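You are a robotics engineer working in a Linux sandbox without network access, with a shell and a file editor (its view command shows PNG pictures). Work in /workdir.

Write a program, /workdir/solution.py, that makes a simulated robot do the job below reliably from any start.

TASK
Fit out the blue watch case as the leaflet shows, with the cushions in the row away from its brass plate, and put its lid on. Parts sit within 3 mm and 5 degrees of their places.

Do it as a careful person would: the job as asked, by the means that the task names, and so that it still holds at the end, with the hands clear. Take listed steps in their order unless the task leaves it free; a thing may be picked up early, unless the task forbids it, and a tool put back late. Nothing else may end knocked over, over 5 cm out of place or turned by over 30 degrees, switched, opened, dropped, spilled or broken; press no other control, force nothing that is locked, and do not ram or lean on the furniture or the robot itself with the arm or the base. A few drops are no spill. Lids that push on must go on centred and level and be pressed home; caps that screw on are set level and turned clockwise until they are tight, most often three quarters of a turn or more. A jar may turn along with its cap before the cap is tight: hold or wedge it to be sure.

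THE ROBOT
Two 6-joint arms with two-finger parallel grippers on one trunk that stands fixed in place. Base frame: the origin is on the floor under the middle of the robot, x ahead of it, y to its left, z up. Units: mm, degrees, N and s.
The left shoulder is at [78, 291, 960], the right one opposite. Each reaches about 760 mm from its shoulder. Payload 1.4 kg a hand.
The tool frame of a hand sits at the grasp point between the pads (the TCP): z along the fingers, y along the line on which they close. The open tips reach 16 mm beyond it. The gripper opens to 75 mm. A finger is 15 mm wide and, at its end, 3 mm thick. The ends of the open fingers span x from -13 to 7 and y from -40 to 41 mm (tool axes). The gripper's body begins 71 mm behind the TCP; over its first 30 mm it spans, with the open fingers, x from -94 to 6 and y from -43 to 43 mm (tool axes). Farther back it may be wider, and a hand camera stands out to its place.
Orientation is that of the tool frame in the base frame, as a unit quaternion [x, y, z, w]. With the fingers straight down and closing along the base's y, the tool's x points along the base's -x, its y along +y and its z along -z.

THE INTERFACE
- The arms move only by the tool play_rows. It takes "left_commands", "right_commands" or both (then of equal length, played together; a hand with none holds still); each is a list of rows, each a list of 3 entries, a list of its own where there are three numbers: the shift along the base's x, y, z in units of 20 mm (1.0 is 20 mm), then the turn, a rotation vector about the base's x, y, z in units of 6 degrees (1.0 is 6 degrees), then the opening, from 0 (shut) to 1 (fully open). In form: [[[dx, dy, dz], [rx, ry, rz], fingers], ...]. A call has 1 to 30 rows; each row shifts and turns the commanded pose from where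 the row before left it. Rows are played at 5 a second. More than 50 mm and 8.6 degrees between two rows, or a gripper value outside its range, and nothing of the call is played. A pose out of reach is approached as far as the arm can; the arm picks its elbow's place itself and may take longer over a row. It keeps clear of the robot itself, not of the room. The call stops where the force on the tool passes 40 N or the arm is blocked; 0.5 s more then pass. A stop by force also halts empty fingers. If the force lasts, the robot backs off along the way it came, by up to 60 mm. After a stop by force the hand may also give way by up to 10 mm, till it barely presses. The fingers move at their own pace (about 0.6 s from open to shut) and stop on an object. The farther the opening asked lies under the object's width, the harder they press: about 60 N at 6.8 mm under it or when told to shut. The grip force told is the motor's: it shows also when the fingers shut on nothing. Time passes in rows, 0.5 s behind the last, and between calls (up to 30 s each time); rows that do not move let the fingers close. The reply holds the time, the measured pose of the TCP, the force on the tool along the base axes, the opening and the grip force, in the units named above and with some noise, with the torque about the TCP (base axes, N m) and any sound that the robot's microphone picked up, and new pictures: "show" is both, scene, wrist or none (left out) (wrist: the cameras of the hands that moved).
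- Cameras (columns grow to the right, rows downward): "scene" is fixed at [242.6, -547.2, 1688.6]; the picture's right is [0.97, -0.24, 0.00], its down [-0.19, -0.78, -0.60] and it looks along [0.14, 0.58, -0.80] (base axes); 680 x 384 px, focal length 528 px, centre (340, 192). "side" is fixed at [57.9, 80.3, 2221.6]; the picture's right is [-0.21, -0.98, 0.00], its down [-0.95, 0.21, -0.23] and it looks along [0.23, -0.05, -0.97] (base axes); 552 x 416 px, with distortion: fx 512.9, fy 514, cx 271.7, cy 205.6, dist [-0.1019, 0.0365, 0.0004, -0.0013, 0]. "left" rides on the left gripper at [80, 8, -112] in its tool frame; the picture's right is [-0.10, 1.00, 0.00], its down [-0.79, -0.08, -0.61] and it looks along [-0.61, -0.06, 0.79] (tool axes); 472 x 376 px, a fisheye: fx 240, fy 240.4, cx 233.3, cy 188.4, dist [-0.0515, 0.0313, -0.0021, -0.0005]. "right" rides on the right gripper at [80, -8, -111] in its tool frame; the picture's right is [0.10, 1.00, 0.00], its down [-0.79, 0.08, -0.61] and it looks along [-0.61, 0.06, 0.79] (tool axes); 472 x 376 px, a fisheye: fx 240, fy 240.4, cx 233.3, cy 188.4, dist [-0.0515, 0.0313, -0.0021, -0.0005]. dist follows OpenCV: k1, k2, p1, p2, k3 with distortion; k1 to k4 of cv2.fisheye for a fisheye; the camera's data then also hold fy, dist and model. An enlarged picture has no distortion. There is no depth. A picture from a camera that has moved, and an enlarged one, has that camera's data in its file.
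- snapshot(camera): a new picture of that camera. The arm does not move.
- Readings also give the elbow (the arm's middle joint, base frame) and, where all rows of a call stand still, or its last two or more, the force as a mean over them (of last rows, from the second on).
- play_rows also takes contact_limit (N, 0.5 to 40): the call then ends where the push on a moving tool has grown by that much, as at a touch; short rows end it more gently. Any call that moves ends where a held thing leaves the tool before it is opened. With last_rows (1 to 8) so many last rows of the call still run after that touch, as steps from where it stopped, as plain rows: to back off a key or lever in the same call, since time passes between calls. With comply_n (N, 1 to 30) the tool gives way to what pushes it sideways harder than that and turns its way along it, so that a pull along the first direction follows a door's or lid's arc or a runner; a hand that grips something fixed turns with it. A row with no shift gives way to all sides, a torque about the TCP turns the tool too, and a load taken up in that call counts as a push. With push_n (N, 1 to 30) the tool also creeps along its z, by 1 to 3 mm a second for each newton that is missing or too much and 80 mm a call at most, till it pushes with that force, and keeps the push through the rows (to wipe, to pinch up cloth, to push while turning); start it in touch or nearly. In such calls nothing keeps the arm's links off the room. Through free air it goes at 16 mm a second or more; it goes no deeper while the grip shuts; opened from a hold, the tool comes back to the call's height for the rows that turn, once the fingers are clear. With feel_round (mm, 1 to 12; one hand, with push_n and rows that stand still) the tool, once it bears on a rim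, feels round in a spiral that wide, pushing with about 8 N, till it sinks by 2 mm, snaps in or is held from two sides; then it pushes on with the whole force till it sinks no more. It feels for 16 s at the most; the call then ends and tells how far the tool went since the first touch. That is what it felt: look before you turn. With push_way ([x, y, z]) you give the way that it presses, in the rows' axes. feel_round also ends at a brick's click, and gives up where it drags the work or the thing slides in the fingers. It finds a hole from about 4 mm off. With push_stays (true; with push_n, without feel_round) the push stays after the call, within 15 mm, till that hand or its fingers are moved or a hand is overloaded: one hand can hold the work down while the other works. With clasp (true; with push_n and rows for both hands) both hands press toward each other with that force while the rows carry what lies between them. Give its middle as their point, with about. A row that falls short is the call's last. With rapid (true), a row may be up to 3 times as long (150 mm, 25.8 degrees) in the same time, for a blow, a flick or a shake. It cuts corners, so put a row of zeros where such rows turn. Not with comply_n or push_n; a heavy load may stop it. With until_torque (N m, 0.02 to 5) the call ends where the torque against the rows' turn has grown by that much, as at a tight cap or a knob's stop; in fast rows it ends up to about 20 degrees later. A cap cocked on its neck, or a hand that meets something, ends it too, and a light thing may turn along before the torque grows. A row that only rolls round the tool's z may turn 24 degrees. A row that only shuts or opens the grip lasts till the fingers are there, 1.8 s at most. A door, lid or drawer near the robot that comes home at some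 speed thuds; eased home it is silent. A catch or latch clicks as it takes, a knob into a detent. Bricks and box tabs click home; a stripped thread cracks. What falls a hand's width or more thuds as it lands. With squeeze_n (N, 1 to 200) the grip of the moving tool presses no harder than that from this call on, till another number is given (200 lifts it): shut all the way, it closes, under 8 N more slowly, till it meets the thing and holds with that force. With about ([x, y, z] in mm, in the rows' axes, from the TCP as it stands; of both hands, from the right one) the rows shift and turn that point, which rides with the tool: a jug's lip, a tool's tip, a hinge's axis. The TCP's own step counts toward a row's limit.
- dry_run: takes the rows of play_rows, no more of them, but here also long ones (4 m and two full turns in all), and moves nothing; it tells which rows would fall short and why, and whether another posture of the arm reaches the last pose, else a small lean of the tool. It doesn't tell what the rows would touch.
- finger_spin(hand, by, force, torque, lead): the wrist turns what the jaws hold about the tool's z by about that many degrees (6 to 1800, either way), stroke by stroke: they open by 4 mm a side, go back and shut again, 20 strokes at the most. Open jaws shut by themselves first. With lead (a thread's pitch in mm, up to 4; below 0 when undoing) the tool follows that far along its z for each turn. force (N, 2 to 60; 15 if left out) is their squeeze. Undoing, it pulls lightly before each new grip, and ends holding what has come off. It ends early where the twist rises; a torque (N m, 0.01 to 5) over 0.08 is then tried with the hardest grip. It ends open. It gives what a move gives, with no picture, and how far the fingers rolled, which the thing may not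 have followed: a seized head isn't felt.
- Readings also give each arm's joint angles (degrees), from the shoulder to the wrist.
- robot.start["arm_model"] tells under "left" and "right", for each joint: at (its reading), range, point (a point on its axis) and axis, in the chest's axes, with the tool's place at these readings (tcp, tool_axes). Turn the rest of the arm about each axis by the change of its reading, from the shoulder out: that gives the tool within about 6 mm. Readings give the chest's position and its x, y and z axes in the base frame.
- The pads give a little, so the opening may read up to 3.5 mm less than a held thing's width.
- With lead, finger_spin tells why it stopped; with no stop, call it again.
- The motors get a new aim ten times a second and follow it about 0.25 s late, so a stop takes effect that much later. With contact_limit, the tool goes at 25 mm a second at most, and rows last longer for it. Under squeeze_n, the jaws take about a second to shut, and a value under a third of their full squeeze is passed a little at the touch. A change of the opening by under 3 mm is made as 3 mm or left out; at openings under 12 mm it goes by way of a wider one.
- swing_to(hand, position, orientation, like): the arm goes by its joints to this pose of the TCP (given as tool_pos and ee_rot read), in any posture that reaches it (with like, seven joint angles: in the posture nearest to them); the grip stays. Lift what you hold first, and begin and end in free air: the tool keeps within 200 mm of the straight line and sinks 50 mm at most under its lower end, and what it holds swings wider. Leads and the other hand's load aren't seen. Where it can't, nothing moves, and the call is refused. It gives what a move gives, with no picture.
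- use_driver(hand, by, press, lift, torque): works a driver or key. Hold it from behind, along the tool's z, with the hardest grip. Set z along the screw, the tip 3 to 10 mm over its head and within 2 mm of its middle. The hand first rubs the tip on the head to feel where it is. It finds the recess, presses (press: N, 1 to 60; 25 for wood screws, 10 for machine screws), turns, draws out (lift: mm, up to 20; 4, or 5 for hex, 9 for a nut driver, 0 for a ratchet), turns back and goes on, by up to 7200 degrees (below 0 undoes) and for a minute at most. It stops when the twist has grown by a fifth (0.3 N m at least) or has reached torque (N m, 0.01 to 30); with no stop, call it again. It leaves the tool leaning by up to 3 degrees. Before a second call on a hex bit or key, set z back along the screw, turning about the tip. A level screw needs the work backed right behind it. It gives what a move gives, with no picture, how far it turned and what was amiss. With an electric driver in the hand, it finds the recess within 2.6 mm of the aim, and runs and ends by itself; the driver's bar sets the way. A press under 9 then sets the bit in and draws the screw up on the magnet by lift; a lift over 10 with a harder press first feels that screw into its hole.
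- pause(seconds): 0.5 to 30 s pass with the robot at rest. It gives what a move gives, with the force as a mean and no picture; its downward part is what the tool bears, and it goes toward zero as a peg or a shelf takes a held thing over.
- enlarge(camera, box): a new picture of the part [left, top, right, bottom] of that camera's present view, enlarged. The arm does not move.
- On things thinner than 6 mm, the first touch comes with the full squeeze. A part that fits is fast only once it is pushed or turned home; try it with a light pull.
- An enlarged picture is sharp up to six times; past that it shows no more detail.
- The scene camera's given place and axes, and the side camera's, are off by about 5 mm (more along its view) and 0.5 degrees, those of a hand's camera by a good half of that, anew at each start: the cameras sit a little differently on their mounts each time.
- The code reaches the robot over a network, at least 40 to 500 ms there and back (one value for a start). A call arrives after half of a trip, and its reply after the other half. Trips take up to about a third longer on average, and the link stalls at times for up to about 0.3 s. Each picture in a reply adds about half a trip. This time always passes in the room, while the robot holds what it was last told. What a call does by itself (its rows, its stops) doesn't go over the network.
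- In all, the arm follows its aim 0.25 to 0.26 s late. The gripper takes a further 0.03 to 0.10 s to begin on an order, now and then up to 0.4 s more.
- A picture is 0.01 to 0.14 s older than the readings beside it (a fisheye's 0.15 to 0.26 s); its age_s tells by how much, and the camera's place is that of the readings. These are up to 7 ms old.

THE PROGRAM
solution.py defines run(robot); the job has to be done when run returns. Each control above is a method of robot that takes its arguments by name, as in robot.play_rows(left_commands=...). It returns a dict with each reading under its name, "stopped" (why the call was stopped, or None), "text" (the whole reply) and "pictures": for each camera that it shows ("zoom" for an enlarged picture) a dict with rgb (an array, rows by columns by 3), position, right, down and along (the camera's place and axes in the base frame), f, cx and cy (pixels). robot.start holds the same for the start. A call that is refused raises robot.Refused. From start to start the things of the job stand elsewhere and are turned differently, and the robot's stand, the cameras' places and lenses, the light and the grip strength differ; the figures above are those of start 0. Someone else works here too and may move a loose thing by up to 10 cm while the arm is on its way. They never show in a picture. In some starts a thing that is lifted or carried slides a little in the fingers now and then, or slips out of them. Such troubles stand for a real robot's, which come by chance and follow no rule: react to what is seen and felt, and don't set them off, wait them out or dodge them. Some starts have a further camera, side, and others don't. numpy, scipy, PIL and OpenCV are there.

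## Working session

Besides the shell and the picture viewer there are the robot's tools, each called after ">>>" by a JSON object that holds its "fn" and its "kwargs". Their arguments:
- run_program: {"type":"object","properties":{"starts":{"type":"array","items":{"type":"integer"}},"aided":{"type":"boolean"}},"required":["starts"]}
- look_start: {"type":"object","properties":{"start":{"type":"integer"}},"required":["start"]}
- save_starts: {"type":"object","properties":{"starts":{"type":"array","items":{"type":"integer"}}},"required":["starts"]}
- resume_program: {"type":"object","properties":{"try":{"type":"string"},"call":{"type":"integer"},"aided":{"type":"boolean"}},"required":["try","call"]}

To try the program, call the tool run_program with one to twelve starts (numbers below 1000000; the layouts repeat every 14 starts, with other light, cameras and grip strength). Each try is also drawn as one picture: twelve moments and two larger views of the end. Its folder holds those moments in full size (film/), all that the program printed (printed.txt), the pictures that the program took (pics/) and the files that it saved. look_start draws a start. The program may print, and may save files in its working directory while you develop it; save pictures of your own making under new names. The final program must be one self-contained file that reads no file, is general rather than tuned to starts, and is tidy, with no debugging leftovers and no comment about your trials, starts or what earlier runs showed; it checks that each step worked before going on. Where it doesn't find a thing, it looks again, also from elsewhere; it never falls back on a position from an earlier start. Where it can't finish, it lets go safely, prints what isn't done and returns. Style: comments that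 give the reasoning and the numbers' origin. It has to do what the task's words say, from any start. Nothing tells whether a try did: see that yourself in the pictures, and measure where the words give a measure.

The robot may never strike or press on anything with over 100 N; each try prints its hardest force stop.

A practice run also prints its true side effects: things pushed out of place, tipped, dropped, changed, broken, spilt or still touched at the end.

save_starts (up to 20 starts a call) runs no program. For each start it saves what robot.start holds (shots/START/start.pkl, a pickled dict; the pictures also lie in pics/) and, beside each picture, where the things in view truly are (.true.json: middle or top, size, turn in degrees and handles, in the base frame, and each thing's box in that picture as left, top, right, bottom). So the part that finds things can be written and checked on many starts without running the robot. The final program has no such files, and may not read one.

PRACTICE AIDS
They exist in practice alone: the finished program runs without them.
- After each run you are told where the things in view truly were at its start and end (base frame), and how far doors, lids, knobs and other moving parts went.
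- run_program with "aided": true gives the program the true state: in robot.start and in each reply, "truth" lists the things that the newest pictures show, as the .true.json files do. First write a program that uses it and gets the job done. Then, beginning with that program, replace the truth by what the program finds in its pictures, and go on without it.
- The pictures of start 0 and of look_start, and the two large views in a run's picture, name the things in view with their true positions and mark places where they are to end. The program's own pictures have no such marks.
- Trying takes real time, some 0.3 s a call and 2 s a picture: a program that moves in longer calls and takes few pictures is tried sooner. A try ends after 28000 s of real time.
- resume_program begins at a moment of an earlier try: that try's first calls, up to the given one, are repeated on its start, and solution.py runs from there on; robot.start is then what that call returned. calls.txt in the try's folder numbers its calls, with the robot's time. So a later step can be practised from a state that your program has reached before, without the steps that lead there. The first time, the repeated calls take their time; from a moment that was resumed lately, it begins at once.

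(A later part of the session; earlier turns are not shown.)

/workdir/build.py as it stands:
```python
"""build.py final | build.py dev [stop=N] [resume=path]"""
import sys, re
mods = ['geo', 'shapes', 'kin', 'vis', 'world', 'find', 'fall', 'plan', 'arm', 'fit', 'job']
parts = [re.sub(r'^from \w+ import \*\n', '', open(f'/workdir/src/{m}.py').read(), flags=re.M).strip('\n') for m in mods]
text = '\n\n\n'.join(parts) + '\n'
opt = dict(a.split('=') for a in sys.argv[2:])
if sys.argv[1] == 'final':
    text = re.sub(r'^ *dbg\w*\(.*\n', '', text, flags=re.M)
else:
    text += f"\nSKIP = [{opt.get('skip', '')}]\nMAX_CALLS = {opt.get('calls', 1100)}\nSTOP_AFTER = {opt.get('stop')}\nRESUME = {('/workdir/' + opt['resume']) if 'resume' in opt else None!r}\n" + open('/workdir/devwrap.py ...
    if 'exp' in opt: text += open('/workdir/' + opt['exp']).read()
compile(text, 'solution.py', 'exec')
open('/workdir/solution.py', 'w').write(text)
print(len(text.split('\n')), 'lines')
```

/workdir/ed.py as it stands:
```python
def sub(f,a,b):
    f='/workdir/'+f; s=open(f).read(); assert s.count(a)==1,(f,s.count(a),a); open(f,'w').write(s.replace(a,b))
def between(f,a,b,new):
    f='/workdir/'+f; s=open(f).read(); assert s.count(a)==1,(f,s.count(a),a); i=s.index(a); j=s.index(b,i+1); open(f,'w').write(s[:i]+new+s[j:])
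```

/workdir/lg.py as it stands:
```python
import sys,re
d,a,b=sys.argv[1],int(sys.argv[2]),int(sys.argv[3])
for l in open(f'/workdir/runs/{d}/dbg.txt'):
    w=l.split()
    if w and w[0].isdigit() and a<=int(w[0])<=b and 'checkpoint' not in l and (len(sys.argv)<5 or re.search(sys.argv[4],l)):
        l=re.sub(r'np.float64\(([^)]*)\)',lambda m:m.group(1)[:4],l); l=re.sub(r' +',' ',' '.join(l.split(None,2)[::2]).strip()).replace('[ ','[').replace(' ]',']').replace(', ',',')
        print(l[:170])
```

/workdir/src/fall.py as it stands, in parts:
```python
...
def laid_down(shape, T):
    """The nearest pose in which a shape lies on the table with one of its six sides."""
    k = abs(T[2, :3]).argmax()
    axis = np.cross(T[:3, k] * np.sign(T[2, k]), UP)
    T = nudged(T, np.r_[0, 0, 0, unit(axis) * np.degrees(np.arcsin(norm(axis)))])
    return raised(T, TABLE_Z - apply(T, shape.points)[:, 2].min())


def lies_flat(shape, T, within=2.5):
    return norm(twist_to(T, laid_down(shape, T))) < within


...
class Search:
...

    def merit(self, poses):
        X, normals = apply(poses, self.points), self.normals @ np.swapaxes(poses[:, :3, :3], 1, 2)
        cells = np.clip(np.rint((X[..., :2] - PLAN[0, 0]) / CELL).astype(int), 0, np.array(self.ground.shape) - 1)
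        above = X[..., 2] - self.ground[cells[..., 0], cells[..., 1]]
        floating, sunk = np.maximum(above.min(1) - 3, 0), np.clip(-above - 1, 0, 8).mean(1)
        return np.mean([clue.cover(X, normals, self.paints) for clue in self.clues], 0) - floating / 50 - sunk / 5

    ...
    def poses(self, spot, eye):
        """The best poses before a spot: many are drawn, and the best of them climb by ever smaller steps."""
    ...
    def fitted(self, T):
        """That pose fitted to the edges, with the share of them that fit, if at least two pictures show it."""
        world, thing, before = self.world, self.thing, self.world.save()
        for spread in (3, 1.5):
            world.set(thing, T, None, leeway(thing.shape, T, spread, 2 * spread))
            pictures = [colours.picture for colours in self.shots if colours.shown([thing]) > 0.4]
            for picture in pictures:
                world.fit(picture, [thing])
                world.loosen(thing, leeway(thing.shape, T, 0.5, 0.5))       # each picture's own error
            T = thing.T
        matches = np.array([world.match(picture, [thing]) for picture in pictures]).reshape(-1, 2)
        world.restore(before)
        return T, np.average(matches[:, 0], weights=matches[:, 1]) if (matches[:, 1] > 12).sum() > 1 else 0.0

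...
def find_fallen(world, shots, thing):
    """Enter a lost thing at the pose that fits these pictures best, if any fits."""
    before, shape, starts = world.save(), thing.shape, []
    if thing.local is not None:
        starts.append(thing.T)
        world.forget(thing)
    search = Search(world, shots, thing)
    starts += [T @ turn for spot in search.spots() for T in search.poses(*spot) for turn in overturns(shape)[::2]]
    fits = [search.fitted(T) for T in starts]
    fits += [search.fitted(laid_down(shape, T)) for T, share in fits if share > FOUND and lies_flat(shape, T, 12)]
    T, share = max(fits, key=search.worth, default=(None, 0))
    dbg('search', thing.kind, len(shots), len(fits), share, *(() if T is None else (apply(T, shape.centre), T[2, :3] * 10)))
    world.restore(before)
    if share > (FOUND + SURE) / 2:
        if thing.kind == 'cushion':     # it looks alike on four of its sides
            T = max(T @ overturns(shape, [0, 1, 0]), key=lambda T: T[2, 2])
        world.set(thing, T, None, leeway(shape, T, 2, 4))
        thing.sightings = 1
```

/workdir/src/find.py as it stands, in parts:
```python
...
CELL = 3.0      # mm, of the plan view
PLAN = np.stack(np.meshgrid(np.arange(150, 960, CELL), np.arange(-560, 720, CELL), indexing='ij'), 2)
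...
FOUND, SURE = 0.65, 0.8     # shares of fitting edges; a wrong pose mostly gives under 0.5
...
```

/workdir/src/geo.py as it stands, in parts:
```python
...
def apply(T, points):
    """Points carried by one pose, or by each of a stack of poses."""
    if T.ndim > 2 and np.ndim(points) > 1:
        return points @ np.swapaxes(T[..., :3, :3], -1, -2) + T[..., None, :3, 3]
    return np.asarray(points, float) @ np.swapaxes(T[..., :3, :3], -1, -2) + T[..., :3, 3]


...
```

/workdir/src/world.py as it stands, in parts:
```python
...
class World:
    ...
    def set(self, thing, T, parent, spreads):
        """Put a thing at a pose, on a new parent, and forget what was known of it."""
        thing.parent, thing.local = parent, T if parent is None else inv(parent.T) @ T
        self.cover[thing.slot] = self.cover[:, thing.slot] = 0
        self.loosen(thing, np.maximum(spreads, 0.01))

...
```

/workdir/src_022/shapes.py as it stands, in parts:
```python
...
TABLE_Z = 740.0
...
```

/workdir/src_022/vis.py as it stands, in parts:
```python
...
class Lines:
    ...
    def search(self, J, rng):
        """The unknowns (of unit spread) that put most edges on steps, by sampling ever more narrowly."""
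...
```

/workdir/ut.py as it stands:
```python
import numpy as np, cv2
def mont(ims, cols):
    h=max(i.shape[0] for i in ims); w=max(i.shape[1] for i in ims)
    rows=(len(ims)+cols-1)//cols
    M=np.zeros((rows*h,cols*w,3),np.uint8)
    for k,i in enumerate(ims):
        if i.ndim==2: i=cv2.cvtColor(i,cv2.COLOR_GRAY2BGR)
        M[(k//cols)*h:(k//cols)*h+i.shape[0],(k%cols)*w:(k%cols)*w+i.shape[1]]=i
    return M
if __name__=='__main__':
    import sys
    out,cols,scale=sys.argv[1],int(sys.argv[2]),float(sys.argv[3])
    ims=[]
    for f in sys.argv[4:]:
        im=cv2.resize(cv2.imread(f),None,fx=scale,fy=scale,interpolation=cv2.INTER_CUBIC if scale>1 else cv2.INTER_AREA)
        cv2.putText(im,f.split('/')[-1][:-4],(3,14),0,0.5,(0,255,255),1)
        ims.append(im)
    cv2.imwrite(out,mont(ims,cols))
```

```bash
cd /workdir && cat > /tmp/e4.py <<'EOF'
from ed import *
F='src/fall.py'
sub(F, '''    def merit(self, poses):
        X, normals = apply(poses, self.points), self.normals @ np.swapaxes(poses[:, :3, :3], 1, 2)
        cells = np.clip(np.rint((X[..., :2] - PLAN[0, 0]) / CELL).astype(int), 0, np.array(self.ground.shape) - 1)
        above = X[..., 2] - self.ground[cells[..., 0], cells[..., 1]]
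''', '''    def ground_under(self, X):
        cells = np.clip(np.rint((X[..., :2] - PLAN[0, 0]) / CELL).astype(int), 0, np.array(self.ground.shape) - 1)
        return self.ground[cells[..., 0], cells[..., 1]]

    def merit(self, poses):
        X, normals = apply(poses, self.points), self.normals @ np.swapaxes(poses[:, :3, :3], 1, 2)
        above = X[..., 2] - self.ground_under(X)
''')
sub(F, '''        for spread in (3, 1.5):
            world.set(''', '''        for spread in (3, 2, 1.5):
            # With only the table under it, a thing that is nearly flat lies flat.
            if lies_flat(thing.shape, T, 12) and np.mean(self.ground_under(apply(T, self.points)) > TABLE_Z + 2) < 0.1:
                T = laid_down(thing.shape, T)
            world.set(''')
sub(F, '''    fits += [search.fitted(laid_down(shape, T)) for T, share in fits if share > FOUND and lies_flat(shape, T, 12)]
''', '')
EOF
PYTHONPATH=/workdir python3 /tmp/e4.py; python3 build.py dev stop=3 calls=380 exp=exp5a.py; timeout 500 python3 fake.py 4 > /tmp/f0.log 2>&1;  grep -hE "MOVE|search|FAKE|PRINT|Error|lost|END" /tmp/fake4/dbg.txt | cut -c1-190
```

```text
2182 lines
  14   15.0 === MOVE long divider left lean 10 seat 0 cost 0.05 from [367.  222.8 748. ] to [0. 0. 6.] wall 9
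  24   29.8 PRINT dev drop long divider [426.3 261.3 753. ] -3.48 29
  31   43.4 PRINT Setback: dev drop.
  32   43.9 PRINT The long divider has slipped out of the hand.
  40   53.3 search long divider 2 24 0.84 [429.3 260.4 753.8] [ 0.  0. 10.]
  40   53.3 === MOVE long divider left lean 10 seat 0 cost 0.05 from [429.3 260.4 740. ] to [0. 0. 6.] wall 22
  85  108.8 === MOVE short divider left lean 28 seat 1 cost 0.53 from [335.3 226.1 748. ] to [-60.   0.   6.] wall 25
  94  117.7 PRINT dev drop short divider [330.3 382.4 753. ] -4.99 40
 100  128.4 PRINT Setback: dev drop.
 101  128.9 PRINT The short divider has slipped out of the hand.
 109  137.3 search short divider 2 16 1.0 [333.7 382.3 753.8] [-0.  0. 10.]
 109  137.3 === MOVE short divider left lean 20 seat 1 cost 0.13 from [333.7 382.3 740. ] to [-60.   0.   6.] wall 31
 154  193.4 === MOVE short divider left lean 28 seat 2 cost 0.53 from [303.3 229.3 748. ] to [0. 0. 6.] wall 34
 163  203.7 PRINT dev drop short divider [357.7 370.3 753. ] -5.0 40
 169  214.4 PRINT Setback: dev drop.
 170  214.9 PRINT The short divider has slipped out of the hand.
 178  223.1 search short divider 2 16 1.0 [360.1 372.6 753.9] [ 0.  0. 10.]
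 178  223.1 === MOVE short divider left lean 20 seat 2 cost 0.13 from [360.1 372.6 740. ] to [0. 0. 6.] wall 41
 223  279.2 END wall 44
```

>>> {"fn": "run_program", "kwargs": {"starts": [4,5,9,12]}}

```text
start 4: the program ran to its end; ended at 657 s after 346 calls; force stops 0; side effects: none; picture: runs/023_start4/film.png
truly, at the start (base frame, mm): watch case middle [521.0, 208.0, 758.0], turned -101.0 degrees; long divider middle [367.0, 223.0, 762.0], turned -96.0 degrees; short divider middle [335.0, 226.0, 762.0], turned -96.0 degrees; short divider middle [303.0, 230.0, 762.0], turned -96.0 degrees; short divider middle [272.0, 233.0, 762.0], turned -96.0 degrees; watch cushion middle [472.0, -166.0, 761.0], turned 14.0 degrees; watch cushion middle [308.0, -23.0, 761.0], turned 1.0 degrees; watch cushion middle [580.0, -147.0, 761.0], turned -15.0 degrees; watch cushion middle [702.0, -46.0, 761.0], turned 158.0 degrees; ring roll middle [295.0, 68.0, 760.0], turned -151.0 degrees; ring roll middle [565.0, 13.0, 760.0], turned 92.0 degrees; ring roll middle [578.0, -59.0, 760.0], turned -11.0 degrees; cufflink pad middle [431.0, 17.0, 760.0], turned -13.0 degrees; stud coffer middle [432.0, -73.0, 761.0], turned -74.0 degrees; case lid middle [450.0, 498.0, 767.0], turned 151.0 degrees; divider holder middle [319.0, 228.0, 749.0], turned -96.0 degrees
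truly, at the end (base frame, mm): watch case middle [520.0, 207.0, 758.0], turned -101.0 degrees; long divider middle [521.0, 207.0, 760.0], turned -101.0 degrees; short divider middle [349.0, 345.0, 742.0], turned 21.0 degrees; short divider middle [302.0, 230.0, 762.0], turned -95.0 degrees; short divider middle [271.0, 233.0, 762.0], turned -96.0 degrees; watch cushion middle [472.0, -166.0, 761.0], turned 14.0 degrees; watch cushion middle [354.0, -73.0, 761.0], turned 174.0 degrees; watch cushion middle [580.0, -147.0, 761.0], turned -15.0 degrees; watch cushion middle [702.0, -46.0, 761.0], turned 158.0 degrees; ring roll middle [295.0, 68.0, 760.0], turned -151.0 degrees; ring roll middle [565.0, 13.0, 760.0], turned 92.0 degrees; ring roll middle [578.0, -59.0, 760.0], turned -11.0 degrees; cufflink pad middle [431.0, 17.0, 760.0], turned -13.0 degrees; stud coffer middle [432.0, -73.0, 761.0], turned -74.0 degrees; case lid middle [450.0, 498.0, 767.0], turned 151.0 degrees; divider holder middle [318.0, 228.0, 749.0], turned -96.0 degrees
Setback: dev drop.
The long divider has slipped out of the hand.
Setback: no hand can take the long divider to its place.
Setback: dev drop.
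The short divider has slipped out of the hand.
Setback: the grip on the cushion missed.
Not in place: short divider, short divider, short divider, cushion, cushion, cushion, cushion, roll, roll, roll, pad, coffer, lid.

start 5: the program ran to its end; ended at 677 s after 380 calls; force stops 0; side effects: case cushion1 is still touched; picture: runs/023_start5/film.png
truly, at the start (base frame, mm): watch case middle [593.0, 111.0, 758.0], turned -90.0 degrees; long divider middle [483.0, 108.0, 762.0], turned -96.0 degrees; short divider middle [451.0, 112.0, 762.0], turned -96.0 degrees; short divider middle [419.0, 115.0, 762.0], turned -96.0 degrees; short divider middle [387.0, 118.0, 762.0], turned -96.0 degrees; watch cushion middle [546.0, -63.0, 761.0], turned -9.0 degrees; watch cushion middle [463.0, -127.0, 761.0], turned -143.0 degrees; watch cushion middle [675.0, -96.0, 761.0], turned 152.0 degrees; watch cushion middle [673.0, -191.0, 761.0], turned 176.0 degrees; ring roll middle [410.0, -247.0, 760.0], turned -41.0 degrees; ring roll middle [535.0, -138.0, 760.0], turned -13.0 degrees; ring roll middle [651.0, -269.0, 760.0], turned -65.0 degrees; cufflink pad middle [413.0, -40.0, 760.0], turned -153.0 degrees; stud coffer middle [491.0, -230.0, 761.0], turned 148.0 degrees; case lid middle [541.0, 408.0, 767.0], turned 29.0 degrees; divider holder middle [435.0, 113.0, 749.0], turned -96.0 degrees
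truly, at the end (base frame, mm): watch case middle [580.0, 142.0, 758.0], turned -87.0 degrees; long divider middle [581.0, 142.0, 760.0], turned -87.0 degrees; short divider middle [420.0, 256.0, 742.0], turned -34.0 degrees; short divider middle [417.0, 115.0, 762.0], turned -96.0 degrees; short divider middle [385.0, 119.0, 762.0], turned -96.0 degrees; watch cushion middle [619.0, -54.0, 761.0], turned 0.0 degrees; watch cushion middle [488.0, -21.0, 788.0], turned -159.0 degrees; watch cushion middle [675.0, -96.0, 761.0], turned 152.0 degrees; watch cushion middle [673.0, -191.0, 761.0], turned 176.0 degrees; ring roll middle [410.0, -247.0, 760.0], turned -41.0 degrees; ring roll middle [535.0, -138.0, 760.0], turned -13.0 degrees; ring roll middle [651.0, -269.0, 760.0], turned -65.0 degrees; cufflink pad middle [413.0, -40.0, 760.0], turned -153.0 degrees; stud coffer middle [491.0, -230.0, 761.0], turned 148.0 degrees; case lid middle [541.0, 408.0, 767.0], turned 29.0 degrees; divider holder middle [433.0, 113.0, 749.0], turned -96.0 degrees
Setback: dev drop.
The long divider has slipped out of the hand.
Setback: dev drop.
The short divider has slipped out of the hand.

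start 9: the program ran to its end; ended at 728 s after 380 calls; force stops 0; side effects: case short1 is still touched; picture: runs/023_start9/film.png
truly, at the start (base frame, mm): watch case middle [569.0, 21.0, 758.0], turned -94.0 degrees; long divider middle [423.0, 56.0, 762.0], turned -103.0 degrees; short divider middle [392.0, 63.0, 762.0], turned -103.0 degrees; short divider middle [361.0, 71.0, 762.0], turned -103.0 degrees; short divider middle [329.0, 78.0, 762.0], turned -103.0 degrees; watch cushion middle [479.0, -155.0, 761.0], turned -82.0 degrees; watch cushion middle [370.0, -341.0, 761.0], turned 172.0 degrees; watch cushion middle [621.0, -164.0, 761.0], turned 144.0 degrees; watch cushion middle [568.0, -253.0, 761.0], turned -85.0 degrees; ring roll middle [375.0, -182.0, 760.0], turned -78.0 degrees; ring roll middle [564.0, -346.0, 760.0], turned -30.0 degrees; ring roll middle [664.0, -342.0, 760.0], turned 129.0 degrees; cufflink pad middle [336.0, -96.0, 760.0], turned 18.0 degrees; stud coffer middle [370.0, -247.0, 761.0], turned -14.0 degrees; case lid middle [485.0, 311.0, 767.0], turned 21.0 degrees; divider holder middle [376.0, 67.0, 749.0], turned -103.0 degrees
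truly, at the end (base frame, mm): watch case middle [506.0, 38.0, 758.0], turned -101.0 degrees; long divider middle [507.0, 38.0, 760.0], turned 79.0 degrees; short divider middle [391.0, -68.0, 754.0], turned 133.0 degrees; short divider middle [346.0, 61.0, 784.0], turned -96.0 degrees; short divider middle [316.0, 89.0, 762.0], turned -98.0 degrees; watch cushion middle [479.0, -155.0, 761.0], turned -82.0 degrees; watch cushion middle [370.0, -341.0, 761.0], turned 172.0 degrees; watch cushion middle [621.0, -164.0, 761.0], turned 144.0 degrees; watch cushion middle [568.0, -253.0, 761.0], turned -85.0 degrees; ring roll middle [375.0, -182.0, 760.0], turned -78.0 degrees; ring roll middle [564.0, -346.0, 760.0], turned -30.0 degrees; ring roll middle [664.0, -342.0, 760.0], turned 129.0 degrees; cufflink pad middle [336.0, -96.0, 760.0], turned 18.0 degrees; stud coffer middle [370.0, -247.0, 761.0], turned -14.0 degrees; case lid middle [485.0, 311.0, 767.0], turned 21.0 degrees; divider holder middle [361.0, 59.0, 749.0], turned -96.0 degrees
Setback: dev drop.
The long divider has slipped out of the hand.
Setback: no hand can take the long divider to its place.
Setback: dev drop.
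The short divider has slipped out of the hand.
The short divider does not go in as it is held, and is put back.

start 12: the program ran to its end; ended at 317 s after 149 calls; force stops 0; side effects: none; picture: runs/023_start12/film.png
truly, at the start (base frame, mm): watch case middle [610.0, 57.0, 758.0], turned -88.0 degrees; long divider middle [460.0, 60.0, 762.0], turned -90.0 degrees; short divider middle [428.0, 61.0, 762.0], turned -90.0 degrees; short divider middle [396.0, 61.0, 762.0], turned -90.0 degrees; short divider middle [364.0, 61.0, 762.0], turned -90.0 degrees; watch cushion middle [522.0, -262.0, 761.0], turned -1.0 degrees; watch cushion middle [582.0, -151.0, 761.0], turned 51.0 degrees; watch cushion middle [682.0, -293.0, 761.0], turned -133.0 degrees; watch cushion middle [686.0, -176.0, 761.0], turned -4.0 degrees; ring roll middle [461.0, -314.0, 760.0], turned -6.0 degrees; ring roll middle [399.0, -71.0, 760.0], turned -109.0 degrees; ring roll middle [496.0, -206.0, 760.0], turned 99.0 degrees; cufflink pad middle [377.0, -149.0, 760.0], turned -16.0 degrees; stud coffer middle [394.0, -274.0, 761.0], turned 129.0 degrees; case lid middle [465.0, 338.0, 767.0], turned -100.0 degrees; divider holder middle [412.0, 61.0, 749.0], turned -90.0 degrees
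truly, at the end (base frame, mm): watch case middle [560.0, 58.0, 758.0], turned -96.0 degrees; long divider middle [619.0, -204.0, 742.0], turned -99.0 degrees; short divider middle [427.0, 60.0, 762.0], turned -91.0 degrees; short divider middle [395.0, 61.0, 762.0], turned -91.0 degrees; short divider middle [363.0, 61.0, 762.0], turned -91.0 degrees; watch cushion middle [522.0, -262.0, 761.0], turned -1.0 degrees; watch cushion middle [581.0, -150.0, 761.0], turned 52.0 degrees; watch cushion middle [682.0, -293.0, 761.0], turned -133.0 degrees; watch cushion middle [686.0, -176.0, 761.0], turned -4.0 degrees; ring roll middle [461.0, -314.0, 760.0], turned -6.0 degrees; ring roll middle [399.0, -71.0, 760.0], turned -109.0 degrees; ring roll middle [496.0, -206.0, 760.0], turned 99.0 degrees; cufflink pad middle [377.0, -149.0, 760.0], turned -16.0 degrees; stud coffer middle [394.0, -274.0, 761.0], turned 129.0 degrees; case lid middle [465.0, 338.0, 767.0], turned -100.0 degrees; thumb nut middle [450.0, 525.0, 747.0], turned -90.0 degrees
Setback: dev drop.
The long divider has slipped out of the hand.
Setback: no hand can take the long divider to its place.
Setback: no hand can take the long divider to its place.
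Setback: no hand can take the long divider to its place.
Setback: no hand can take the long divider to its place.
Setback: no hand can take the long divider to its place.
Setback: no hand can take the long divider to its place.
Setback: no hand can take the long divider to its place.
Setback: no hand can take the long divider to its place.
Setback: no hand can take the long divider to its place.
Setback: no hand can take the long divider to its place.
Not in place: long divider, short divider, short divider, short divider, cushion, cushion, cushion, cushion, roll, roll, roll, pad, coffer, lid.
```

```bash
cd /workdir; for s in 4 5 9 12; do echo "#### $s"; python3 lg.py 023_start$s 0 999 "MOVE|search|PRINT|Error|lost|END|gap .* in hand|grip error|TAKEN| sink|STOP" | cut -c1-150 | head -48; done
```

```text
#### 4
14 === MOVE long divider left lean 10 seat 0 cost 0.05 from [376.4 223.4 748.1] to [0. 0. 6.] wall 35
20 grip error [-1.5 -0.3 1.3 0. 0.2 -0.2] [-0.6 0. 0.]
23 gap 3.4 4.0 in hand [1.7 0.5 -1.5 -0.9 -0.8 -0.1]
24 PRINT dev drop long divider [439.3 250. 753.] -3.72 30
30 PRINT Setback: dev drop.
31 PRINT The long divider has slipped out of the hand.
39 search long divider 2 12 0.98 [436. 249.6 741.1] [0. -8.6 -5.1]
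39 PRINT Setback: no hand can take the long divider to its place.
47 search long divider 2 24 0.99 [435.2 248.8 742.] [0. 10. -0.]
47 === MOVE long divider right lean 90 seat None cost 9.33 from [448.7 245.4 742.] to [439.7 -29.9 886.4] wall 122
53 grip error [1.8 0.7 -0.1 0.2 0.1 -0.2] [-0.3 -0. 0.]
57 gap 27.0 27.7 in hand [2.4 0.5 -2.9 -0.6 0.6 0.1]
61 === MOVE long divider left lean 20 seat 0 cost 9.33 from [438. -27.3 882.5] to [0. 0. 6.] wall 162
66 grip error [-1.5 1.4 0.2 -0. 0.2 0.2] [0.1 0. 0.]
69 gap 3.0 4.0 in hand [-0.9 0. 0.3 -0.2 2.1 -0.2]
104 sink 0.0 6.1 [1.6 0.6 0.1 0. -0. 0.1]
108 === MOVE short divider left lean 20 seat 1 cost 0.33 from [343.8 224.6 748.5] to [-60. 0. 6.] wall 282
113 grip error [1.3 0.1 2.8 0.1 -0.1 -0.] [0. 0. 0.]
116 gap 3.0 4.0 in hand [1.8 0.2 2.4 -0.8 -0.1 0.2]
117 PRINT dev drop short divider [358.2 351.3 753.] -5.0 40
123 PRINT Setback: dev drop.
124 PRINT The short divider has slipped out of the hand.
133 search short divider 2 24 1.0 [360.1 343.7 742.] [0. 10. 0.]
133 === MOVE cushion left lean 10 seat None cost 2.89 from [315.5 -25.8 739.5] to [315.6 -27.5 740.] wall 343
138 grip error [-0.4 -0.6 2.5 -0.2 -0.1 -0.4] [0.5 -0. 0.]
142 gap 39.1 44.0 in hand [-0.4 -0.1 -0.2 0.2 0. -0.5]
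152 === MOVE cushion left lean 10 seat None cost 2.89 from [316.6 -25.5 740.] to [318.7 -23.6 740.] wall 395
157 grip error [-0.2 -0.5 1.6 -0.3 -0. 0.2] [-0.1 0. 0.]
160 PRINT Setback: the grip on the cushion missed.
172 === MOVE cushion right lean 10 seat None cost 2.91 from [363.6 -63.1 740.] to [366.4 -68. 740.] wall 437
177 grip error [0. 0.7 0.8 0.1 -0.2 -0.] [0.1 0. 0.]
180 gap 39.1 44.0 in hand [-1.8 -0.3 -1.4 0.4 -0.1 1.1]
190 === MOVE cushion left lean 10 seat None cost 3.02 from [367.4 -65.7 740.] to [365.2 -73.1 740.] wall 484
196 grip error [-0.1 -0.2 -0.1 0. -0.1 -0.3] [-0.2 -0. 0.]
199 gap 40.7 44.0 in hand [-1. 0. -1.1 -0.1 -0.4 -0.5]
209 === MOVE cushion left lean 10 seat None cost 2.9 from [364.4 -74.4 740.] to [361.2 -80. 740.] wall 532
214 grip error [-1.8 -0.6 -0. 0.1 0.1 -0.1] [0.1 0. 0.1]
217 gap 39.1 44.0 in hand [-1.2 -0.2 -1.4 0.3 -0.3 -0.3]
228 === MOVE cushion left lean 10 seat None cost 2.9 from [361.5 -82.2 740.] to [363.2 -78.5 740.] wall 573
234 grip error [-0.2 0.1 1.9 -0. 0.2 -0.1] [0.4 -0. -0.]
237 gap 39.9 44.0 in hand [-1.2 0.2 -1. -0.2 -0.7 -0.3]
248 === MOVE cushion right lean 10 seat None cost 2.9 from [363.2 -78.1 740.] to [367. -78.8 740.] wall 615
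255 grip error [1.4 1.5 3.1 -0. -0.5 0.3] [-0.6 -0. -0.]
258 gap 40.7 44.0 in hand [-0.6 -0.2 0.2 0.3 0.4 1.3]
269 === MOVE cushion right lean 10 seat None cost 2.9 from [367.9 -79.6 740.] to [365.1 -74.5 740.] wall 659
274 grip error [-1. -0.6 0.9 -0.1 0.3 -0.3] [0.7 0. -0.]
279 gap 39.1 44.0 in hand [0.5 0.2 0.1 0.2 -0. 0.]
289 === MOVE cushion left lean 10 seat None cost 2.9 from [365.6 -74.2 740.] to [362.6 -79.7 740.] wall 701
#### 5
18 === MOVE case left lean 20 seat None cost -14.73 from [583.9 107.6 740.] to [570.5 125.8 740.] wall 48
24 grip error [0.7 0.1 1.5 -0.2 -0.1 -0.2] [0.6 0. 0.]
28 gap 9.9 8.5 in hand [0.1 1. -2.9 -0.5 0.6 0.2]
33 === MOVE case left lean 10 seat None cost -8.08 from [573.4 120.5 740.1] to [571.4 146. 740.1] wall 76
38 grip error [-1.1 -0.5 0.5 0.2 -0.2 -0.2] [1.1 0. 0.]
41 gap 9.9 8.5 in hand [0.2 0.8 -0. -0.2 0.2 -0.]
48 === MOVE long divider left lean 28 seat 0 cost 1.69 from [472. 109.3 747.7] to [0. 0. 6.] wall 104
53 grip error [-1.4 -0.3 1.3 0.1 -0. -0.1] [0.4 0. 0.]
56 gap 3.0 4.0 in hand [0.2 0.2 0. -0.3 0.8 -0.1]
57 PRINT dev drop long divider [449.1 263. 753.] -2.18 19
63 PRINT Setback: dev drop.
64 PRINT The long divider has slipped out of the hand.
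73 search long divider 2 16 0.97 [452.4 264.5 742.] [0. -10. -0.]
73 === MOVE long divider right lean 90 seat None cost 9.86 from [459.5 252.6 742.] to [337.8 18.1 887.2] wall 169
79 grip error [1.7 0.7 -1.6 0.2 -0.5 -0.5] [1.8 0. 0.]
82 gap 27.0 27.7 in hand [2.1 0.1 -2.1 0. 0.8 -0.1]
86 === MOVE long divider left lean 28 seat 0 cost 9.86 from [339.5 19.2 888.4] to [0. 0. 6.] wall 202
91 grip error [-1.7 -0.2 1.5 -0.2 0. -0.3] [-0.5 0. -0.]
94 gap 3.0 4.0 in hand [-2.3 0.1 -0.5 -0.1 -0.1 -0.3]
149 sink 0.0 3.94 [-0.6 -0.4 -0.2 -0.1 -0.3 -0.1]
153 === MOVE short divider left lean 28 seat 1 cost 0.53 from [438.8 112.4 748.6] to [-60. 0. 6.] wall 367
158 grip error [-0.4 -1.2 2.2 -0.1 -0.3 -0.3] [-1. 0. 0.]
161 gap 3.0 4.0 in hand [1.2 0.2 0.3 -0.6 -0.2 0.2]
162 PRINT dev drop short divider [410.1 262. 753.] -4.63 38
168 PRINT Setback: dev drop.
169 PRINT The short divider has slipped out of the hand.
179 search short divider 2 24 0.98 [408.5 256.4 742.] [0. 10. -0.]
179 === MOVE cushion right lean 20 seat None cost 3.42 from [452.6 -128.7 740.1] to [479.3 -21.4 740.] wall 426
185 grip error [1.3 0.5 2. -0. -0.3 -0.2] [-0.4 0. 0.]
188 gap 39.1 44.0 in hand [-1. 0.2 -1.1 -0.3 0.7 -1.]
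199 === MOVE cushion left lean 20 seat None cost 3.22 from [477.6 -20.9 740.] to [473.2 -15.6 740.] wall 476
205 grip error [0.3 0.9 4.1 0. 0.1 0.1] [-0.4 0. 0.]
208 gap 39.1 44.0 in hand [-1.4 -0.3 1.6 0.4 0.1 0.6]
218 === MOVE cushion left lean 20 seat None cost 3.2 from [474.8 -17.3 740.] to [472.8 -8.6 740.] wall 520
223 grip error [0.1 0.8 0.7 0.1 -0.2 0.2] [0.1 -0. -0.1]
226 gap 39.1 44.0 in hand [-1.8 -0.3 -0.8 0.5 -0.2 0.5]
237 === MOVE cushion left lean 20 seat None cost 3.18 from [473.1 -10. 740.] to [478.9 -13.6 740.] wall 560
240 lost cushion [535.7 -63.3 739.8]
242 grip error [-0. 0. -0.9 -0.1 0.2 -0.1] [-1. 0. 0.]
245 gap 40.7 44.0 in hand [-2.5 -0.1 -2. -0.2 -0.1 0.4]
259 === MOVE cushion left lean 20 seat None cost 3.16 from [481.9 -15.9 740.] to [478.8 -18.5 740.] wall 608
265 grip error [1.4 0.6 2.7 -0. 0. 0.1] [-0.4 0. -0.]
268 gap 39.1 44.0 in hand [-1.5 -0. -0.5 -0.2 -0.2 -0.3]
279 === MOVE cushion left lean 20 seat None cost 3.18 from [478.9 -19.8 740.] to [481.8 -19.6 740.] wall 652
284 grip error [1.7 0.6 3.7 -0.2 -0.5 0.2] [0.3 0. -0.]
287 gap 40.7 44.0 in hand [-0.6 0.1 -0. -0.2 0.2 -0.4]
297 === MOVE cushion left lean 20 seat None cost 3.18 from [482.6 -20. 740.] to [481.5 -19. 740.] wall 688
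302 grip error [-0.2 -0.8 1.8 0. 0.2 -0.1] [0.5 0. -0.]
#### 9
21 lost coffer [364.8 -252.3 740.]
34 === MOVE case left lean 20 seat None cost -23.36 from [569.5 12.1 739.8] to [512.1 16.2 739.8] wall 70
40 grip error [-0.7 -0.8 1.7 -0.2 0.1 -0.2] [-0.7 0. 0.]
43 gap 9.8 8.5 in hand [1.9 1. -1.3 -0.3 0.4 -0.2]
49 === MOVE long divider right lean 28 seat 0 cost 0.9 from [423.8 48.4 747.7] to [0. 0. 6.] wall 100
56 grip error [-0.1 0.9 2.8 0.1 -0.1 0.3] [0.6 0.1 0.]
59 gap 3.1 4.0 in hand [0.8 0.1 2.4 0.3 1. -0.1]
60 PRINT dev drop long divider [493.8 -271.3 753.] -3.0 24
66 PRINT Setback: dev drop.
69 PRINT The long divider has slipped out of the hand.
73 lost coffer [365.7 -254.9 740.]
76 search long divider 2 16 0.91 [490.5 -270.4 751.6] [-0.9 -5.2 -8.5]
76 search coffer 2 8 0.0 [364.2 -256.1 770.5] [3.4 2.7 9.]
79 search coffer 3 9 0.37 [365.7 -251.4 761.] [0. 0. -10.]
83 search coffer 4 9 0.45 [365.2 -252.2 755.] [0.7 2.6 -9.6]
86 lost coffer [368.5 -254.3 740.]
86 search coffer 4 8 0.69 [368.6 -254.2 761.] [0. 0. 10.]
90 search coffer 4 8 0.68 [368.5 -254.4 761.] [0. -0. 10.]
94 refit TAKEN long divider 2 (0.17,18.0) (0.8,15.0) [-12.1 5.4 -27.6 82.8 154.9 -5.3]
94 search coffer 4 9 0.75 [367.8 -254.4 761.] [0. 0. 10.]
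94 PRINT Setback: no hand can take the long divider to its place.
104 search long divider 2 16 0.97 [496.4 -272.2 742.] [0. 10. -0.]
104 === MOVE long divider right lean 90 seat None cost 8.95 from [508.8 -278.3 742.] to [322. -17.1 907.1] wall 278
109 grip error [2. 0.7 -1.4 0.1 -0.1 0.2] [2.4 0. 0.]
112 gap 27.2 27.7 in hand [0. 0.9 -2.8 0.3 0.7 0.8]
116 === MOVE long divider left lean 35 seat 0 cost 8.95 from [324.2 -19.4 905.4] to [0. 0. 6.] wall 312
121 grip error [-0.1 -0.2 -0.1 -0.2 -0.1 0.1] [1.2 0. 0.]
124 gap 3.1 4.0 in hand [0.2 -0. -1. -0.4 0.2 0.1]
181 sink 0.0 7.23 [-0.9 -0.3 1.6 0.2 -0.6 0.]
185 lost cushion [478.8 -163.6 739.9]
192 === MOVE short divider left lean 28 seat 1 cost 0.53 from [391.9 57.6 748.7] to [-60. 0. 6.] wall 495
198 grip error [-1.5 0.8 0. 0.2 0.7 -0.2] [-0.2 0. 0.]
201 gap 3.1 4.0 in hand [-0.2 0.1 -0.2 -0. -0.5 0.3]
202 PRINT dev drop short divider [565.7 205.6 753.] -3.96 36
208 PRINT Setback: dev drop.
209 PRINT The short divider has slipped out of the hand.
218 search short divider 2 8 0.99 [566.6 209. 742.] [-0. -10. -0.]
218 === MOVE short divider left lean 90 seat None cost 13.85 from [567.9 195.2 742.] to [338.7 -39. 883.2] wall 553
223 grip error [0.2 -0.6 -1.6 0. -0.1 0.2] [3. -0. -0.]
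227 gap 27.2 27.7 in hand [-0.5 0.6 -1.5 -0.2 0.2 -0.4]
231 === MOVE short divider right lean 48 seat 1 cost 13.85 from [343.4 -39.1 886.7] to [-60. 0. 6.] wall 584
237 grip error [-0.6 -1.3 0.4 0. -0. -0.1] [-0.2 0. 0.]
240 gap 3.1 4.0 in hand [0.3 -0.2 0.9 0.4 0.5 -0.1]
347 PRINT The short divider does not go in as it is held,and is put back.
356 === MOVE case left lean 10 seat None cost -8.34 from [502.2 34.2 740.1] to [510.8 32.2 740.1] wall 951
361 refit TAKEN case 46 (0.32,336.16) (0.91,403.06) [-5.5 0.2 0.1 -0.1 -0.4 2.1]
361 refit TAKEN holder 28 (0.36,121.18) (0.82,127.06) [-2.8 -2.1 -0. 0.1 -0.1 4.4]
363 grip error [-1.5 0.1 0.2 0.1 -0.1 0.3] [0.1 -0. 0.]
#### 12
15 lost cushion [654.6 -178.6 740.]
21 === MOVE case left lean 20 seat None cost -98.02 from [615.8 54.1 740.] to [562.7 54.5 740.] wall 48
27 grip error [1. 0.9 2. 0.1 -0.5 0.] [0.2 0. 0.]
30 gap 8.4 8.5 in hand [0.6 -0.3 -1.1 0.1 0.4 0.]
36 === MOVE long divider right lean 42 seat 0 cost 3.34 from [465.3 56.7 748.3] to [0. 0. 6.] wall 75
42 grip error [-0.5 -1.8 1.4 -0.2 -0. -0.2] [-0.2 -0. -0.]
45 gap 3.2 4.0 in hand [0.7 -1.7 0.4 2. 1.1 -0.8]
46 PRINT dev drop long divider [630.2 -215.6 753.] -2.68 23
52 PRINT Setback: dev drop.
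55 PRINT The long divider has slipped out of the hand.
63 search long divider 2 18 0.94 [625.3 -208.8 742.] [0. -10. -0.]
63 PRINT Setback: no hand can take the long divider to its place.
71 search long divider 2 20 0.91 [625. -208.7 742.] [0. 10. -0.]
71 PRINT Setback: no hand can take the long divider to its place.
81 search long divider 2 24 0.94 [624.9 -208.7 742.] [-0. 10. -0.]
81 PRINT Setback: no hand can take the long divider to its place.
91 search long divider 2 12 0.9 [621.7 -208.4 744.8] [0.9 3.6 -9.3]
91 PRINT Setback: no hand can take the long divider to its place.
99 search long divider 2 12 0.94 [624.5 -208.9 742.] [0. -10. -0.]
99 PRINT Setback: no hand can take the long divider to its place.
108 search long divider 2 16 0.96 [624.2 -208.9 742.] [0. -10. -0.]
108 PRINT Setback: no hand can take the long divider to its place.
117 search long divider 2 24 0.93 [624.2 -208.9 742.] [-0. 10. -0.]
117 PRINT Setback: no hand can take the long divider to its place.
126 search long divider 2 10 0.94 [624.1 -209.1 742.] [0. -10. -0.]
126 PRINT Setback: no hand can take the long divider to its place.
134 search long divider 2 22 0.69 [612.8 -207.6 757.2] [-0.4 -3. -9.5]
137 search long divider 3 8 0.92 [624.2 -209.1 742.] [-0. 10. -0.]
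137 PRINT Setback: no hand can take the long divider to its place.
145 search long divider 2 18 0.96 [624.2 -209.1 742.] [-0. 10. -0.]
145 PRINT Setback: no hand can take the long divider to its place.
149 PRINT Not in place: long divider,short divider,short divider,short divider,cushion,cushion,cushion,cushion,roll,roll,roll,pad,coffer,lid.
149 END wall 393
```

```bash
cd /workdir && python3 lg.py 023_start9 228 380 "MOVE|held|dip|level|sink|PRINT|TAKEN" | cut -c1-150 | head -50; ls runs/023_start9/*.jpg | tr '\n' ' ' | sed 's/runs\/023_start9\///g'
```

```text
231 held [-1.3 -0.1 1.9 0.5 0.1 0.1] (0.95,64.34) gap 27.2
231 === MOVE short divider right lean 48 seat 1 cost 13.85 from [343.4 -39.1 886.7] to [-60. 0. 6.] wall 584
235 held [0.3 0. -0.6 -0.1 -0.1 0.1] (0.96,33.38) gap 27.2
240 held [-0.6 -0.3 -0. -0.3 -0.3 0.] (0.99,25.28) gap 27.2
246 held [0.4 0.3 1.2 0.2 0.3 -0.2] (0.79,20.11) gap 3.1
249 held [-0.2 0.2 0.3 -0.1 0. -0.3] (0.79,19.68) gap 3.1
258 dip True 28.39 [0. 0.] 1.35
261 held [-0. 0.1 0.1 0. -0. -0.2] (0.83,14.17) gap 3.1
264 level False 42.43 [-0.9 0.] 2.5
268 held [-0.1 0. 0.1 0.1 -0. -0.1] (0.93,18.75) gap 3.1
278 dip False 26.58 [0. 0.] 1.34
281 held [-0.1 0. 0.2 0.1 -0.1 -0.1] (0.7,12.51) gap 3.1
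284 level False 44.22 [-0.9 0.] 2.5
288 held [-0.2 0. 0.2 0.1 0.1 -0.1] (0.82,19.72) gap 3.1
299 dip False 25.56 [1.3 0.] 1.34
302 held [-0.1 0. 0.2 0.1 -0. -0.1] (0.69,12.54) gap 3.1
305 level False 42.09 [-0.8 0.] 2.5
309 held [-0.2 0. 0.3 0.1 -0.1 -0.1] (0.94,21.46) gap 3.1
319 dip True 26.71 [-1.3 -1.3] 1.34
322 held [-0.2 0. 0.4 0. -0.1 -0.] (0.51,13.28) gap 3.1
325 level False 44.51 [-2.6 -1.3] 2.5
329 held [-0.2 -0. 0.4 0. -0.1 -0.] (0.82,18.75) gap 3.1
340 dip False 26.6 [0. 1.3] 1.35
343 held [-0.1 0. 0.4 0.1 -0.1 -0.] (0.75,8.96) gap 3.1
346 level False 44.95 [-7.4 1.3] 2.5
347 PRINT The short divider does not go in as it is held,and is put back.
350 held [-0.4 0. 0.4 0. 0.1 0.1] (0.66,21.53) gap 3.1
356 === MOVE case left lean 10 seat None cost -8.34 from [502.2 34.2 740.1] to [510.8 32.2 740.1] wall 951
361 refit TAKEN case 46 (0.32,336.16) (0.91,403.06) [-5.5 0.2 0.1 -0.1 -0.4 2.1]
361 refit TAKEN holder 28 (0.36,121.18) (0.82,127.06) [-2.8 -2.1 -0. 0.1 -0.1 4.4]
371 === MOVE short divider left lean 28 seat 1 cost 0.53 from [351.9 58.9 748.6] to [-60. 0. 6.] wall 986
380 PRINT dev drop short divider [356.1 194.4 753.] -3.6 31
o0004.jpg o0008.jpg o0012.jpg o0015.jpg o0018.jpg o0021.jpg o0025.jpg o0028.jpg o0031.jpg o0034.jpg o0038.jpg o0043.jpg o0049.jpg o0054.jpg o0059.jpg o0073.jpg o0076.jpg o0079.jpg o0083.jpg o0086.jpg o0090.jpg o0094.jpg o0101.jpg o0104.jpg o0107.jpg o0112.jpg o0116.jpg o0119.jpg o0124.jpg o0131.jpg o0134.jpg o0148.jpg o0156.jpg o0168.jpg o0185.jpg o0189.jpg o0192.jpg o0196.jpg o0201.jpg o0215.jpg o0218.jpg o0221.jpg o0227.jpg o0231.jpg o0235.jpg o0240.jpg o0246.jpg o0249.jpg o0261.jpg o0268.jpg o0281.jpg o0288.jpg o0302.jpg o0309.jpg o0322.jpg o0329.jpg o0343.jpg o0350.jpg o0356.jpg o0361.jpg o0366.jpg o0371.jpg o0374.jpg o0379.jpg 
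```

```bash
cd /workdir/runs/023_start9 && python3 ../../ut.py /workdir/v/m1.png 3 0.55 o0073.jpg o0076.jpg o0086.jpg o0231.jpg o0235.jpg o0240.jpg
```

```text
(no output)
```

View /workdir/v/m1.png

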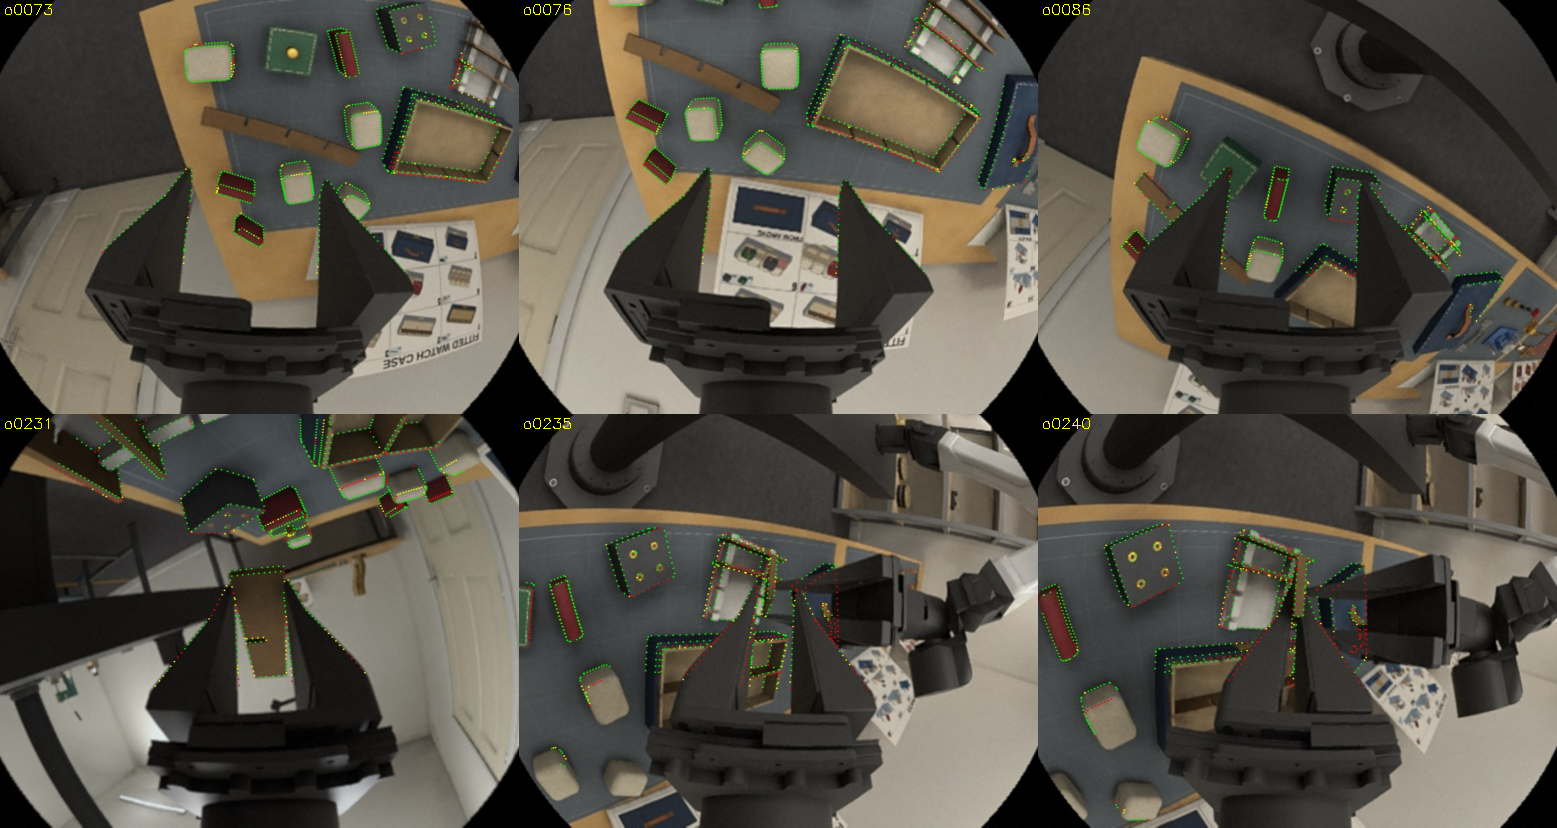

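```bash
cd /workdir/runs/023_start9 && python3 - <<'EOF'
import cv2,sys
sys.path.insert(0,'/workdir')
from ut import mont
ims=[cv2.imread(f'o{n:04d}.jpg')[0:480,230:720] for n in (107,112,116,185,246,261)]
cv2.imwrite('/workdir/v/m1.png',mont(ims,3))
EOF
```

```text
(no output)
```

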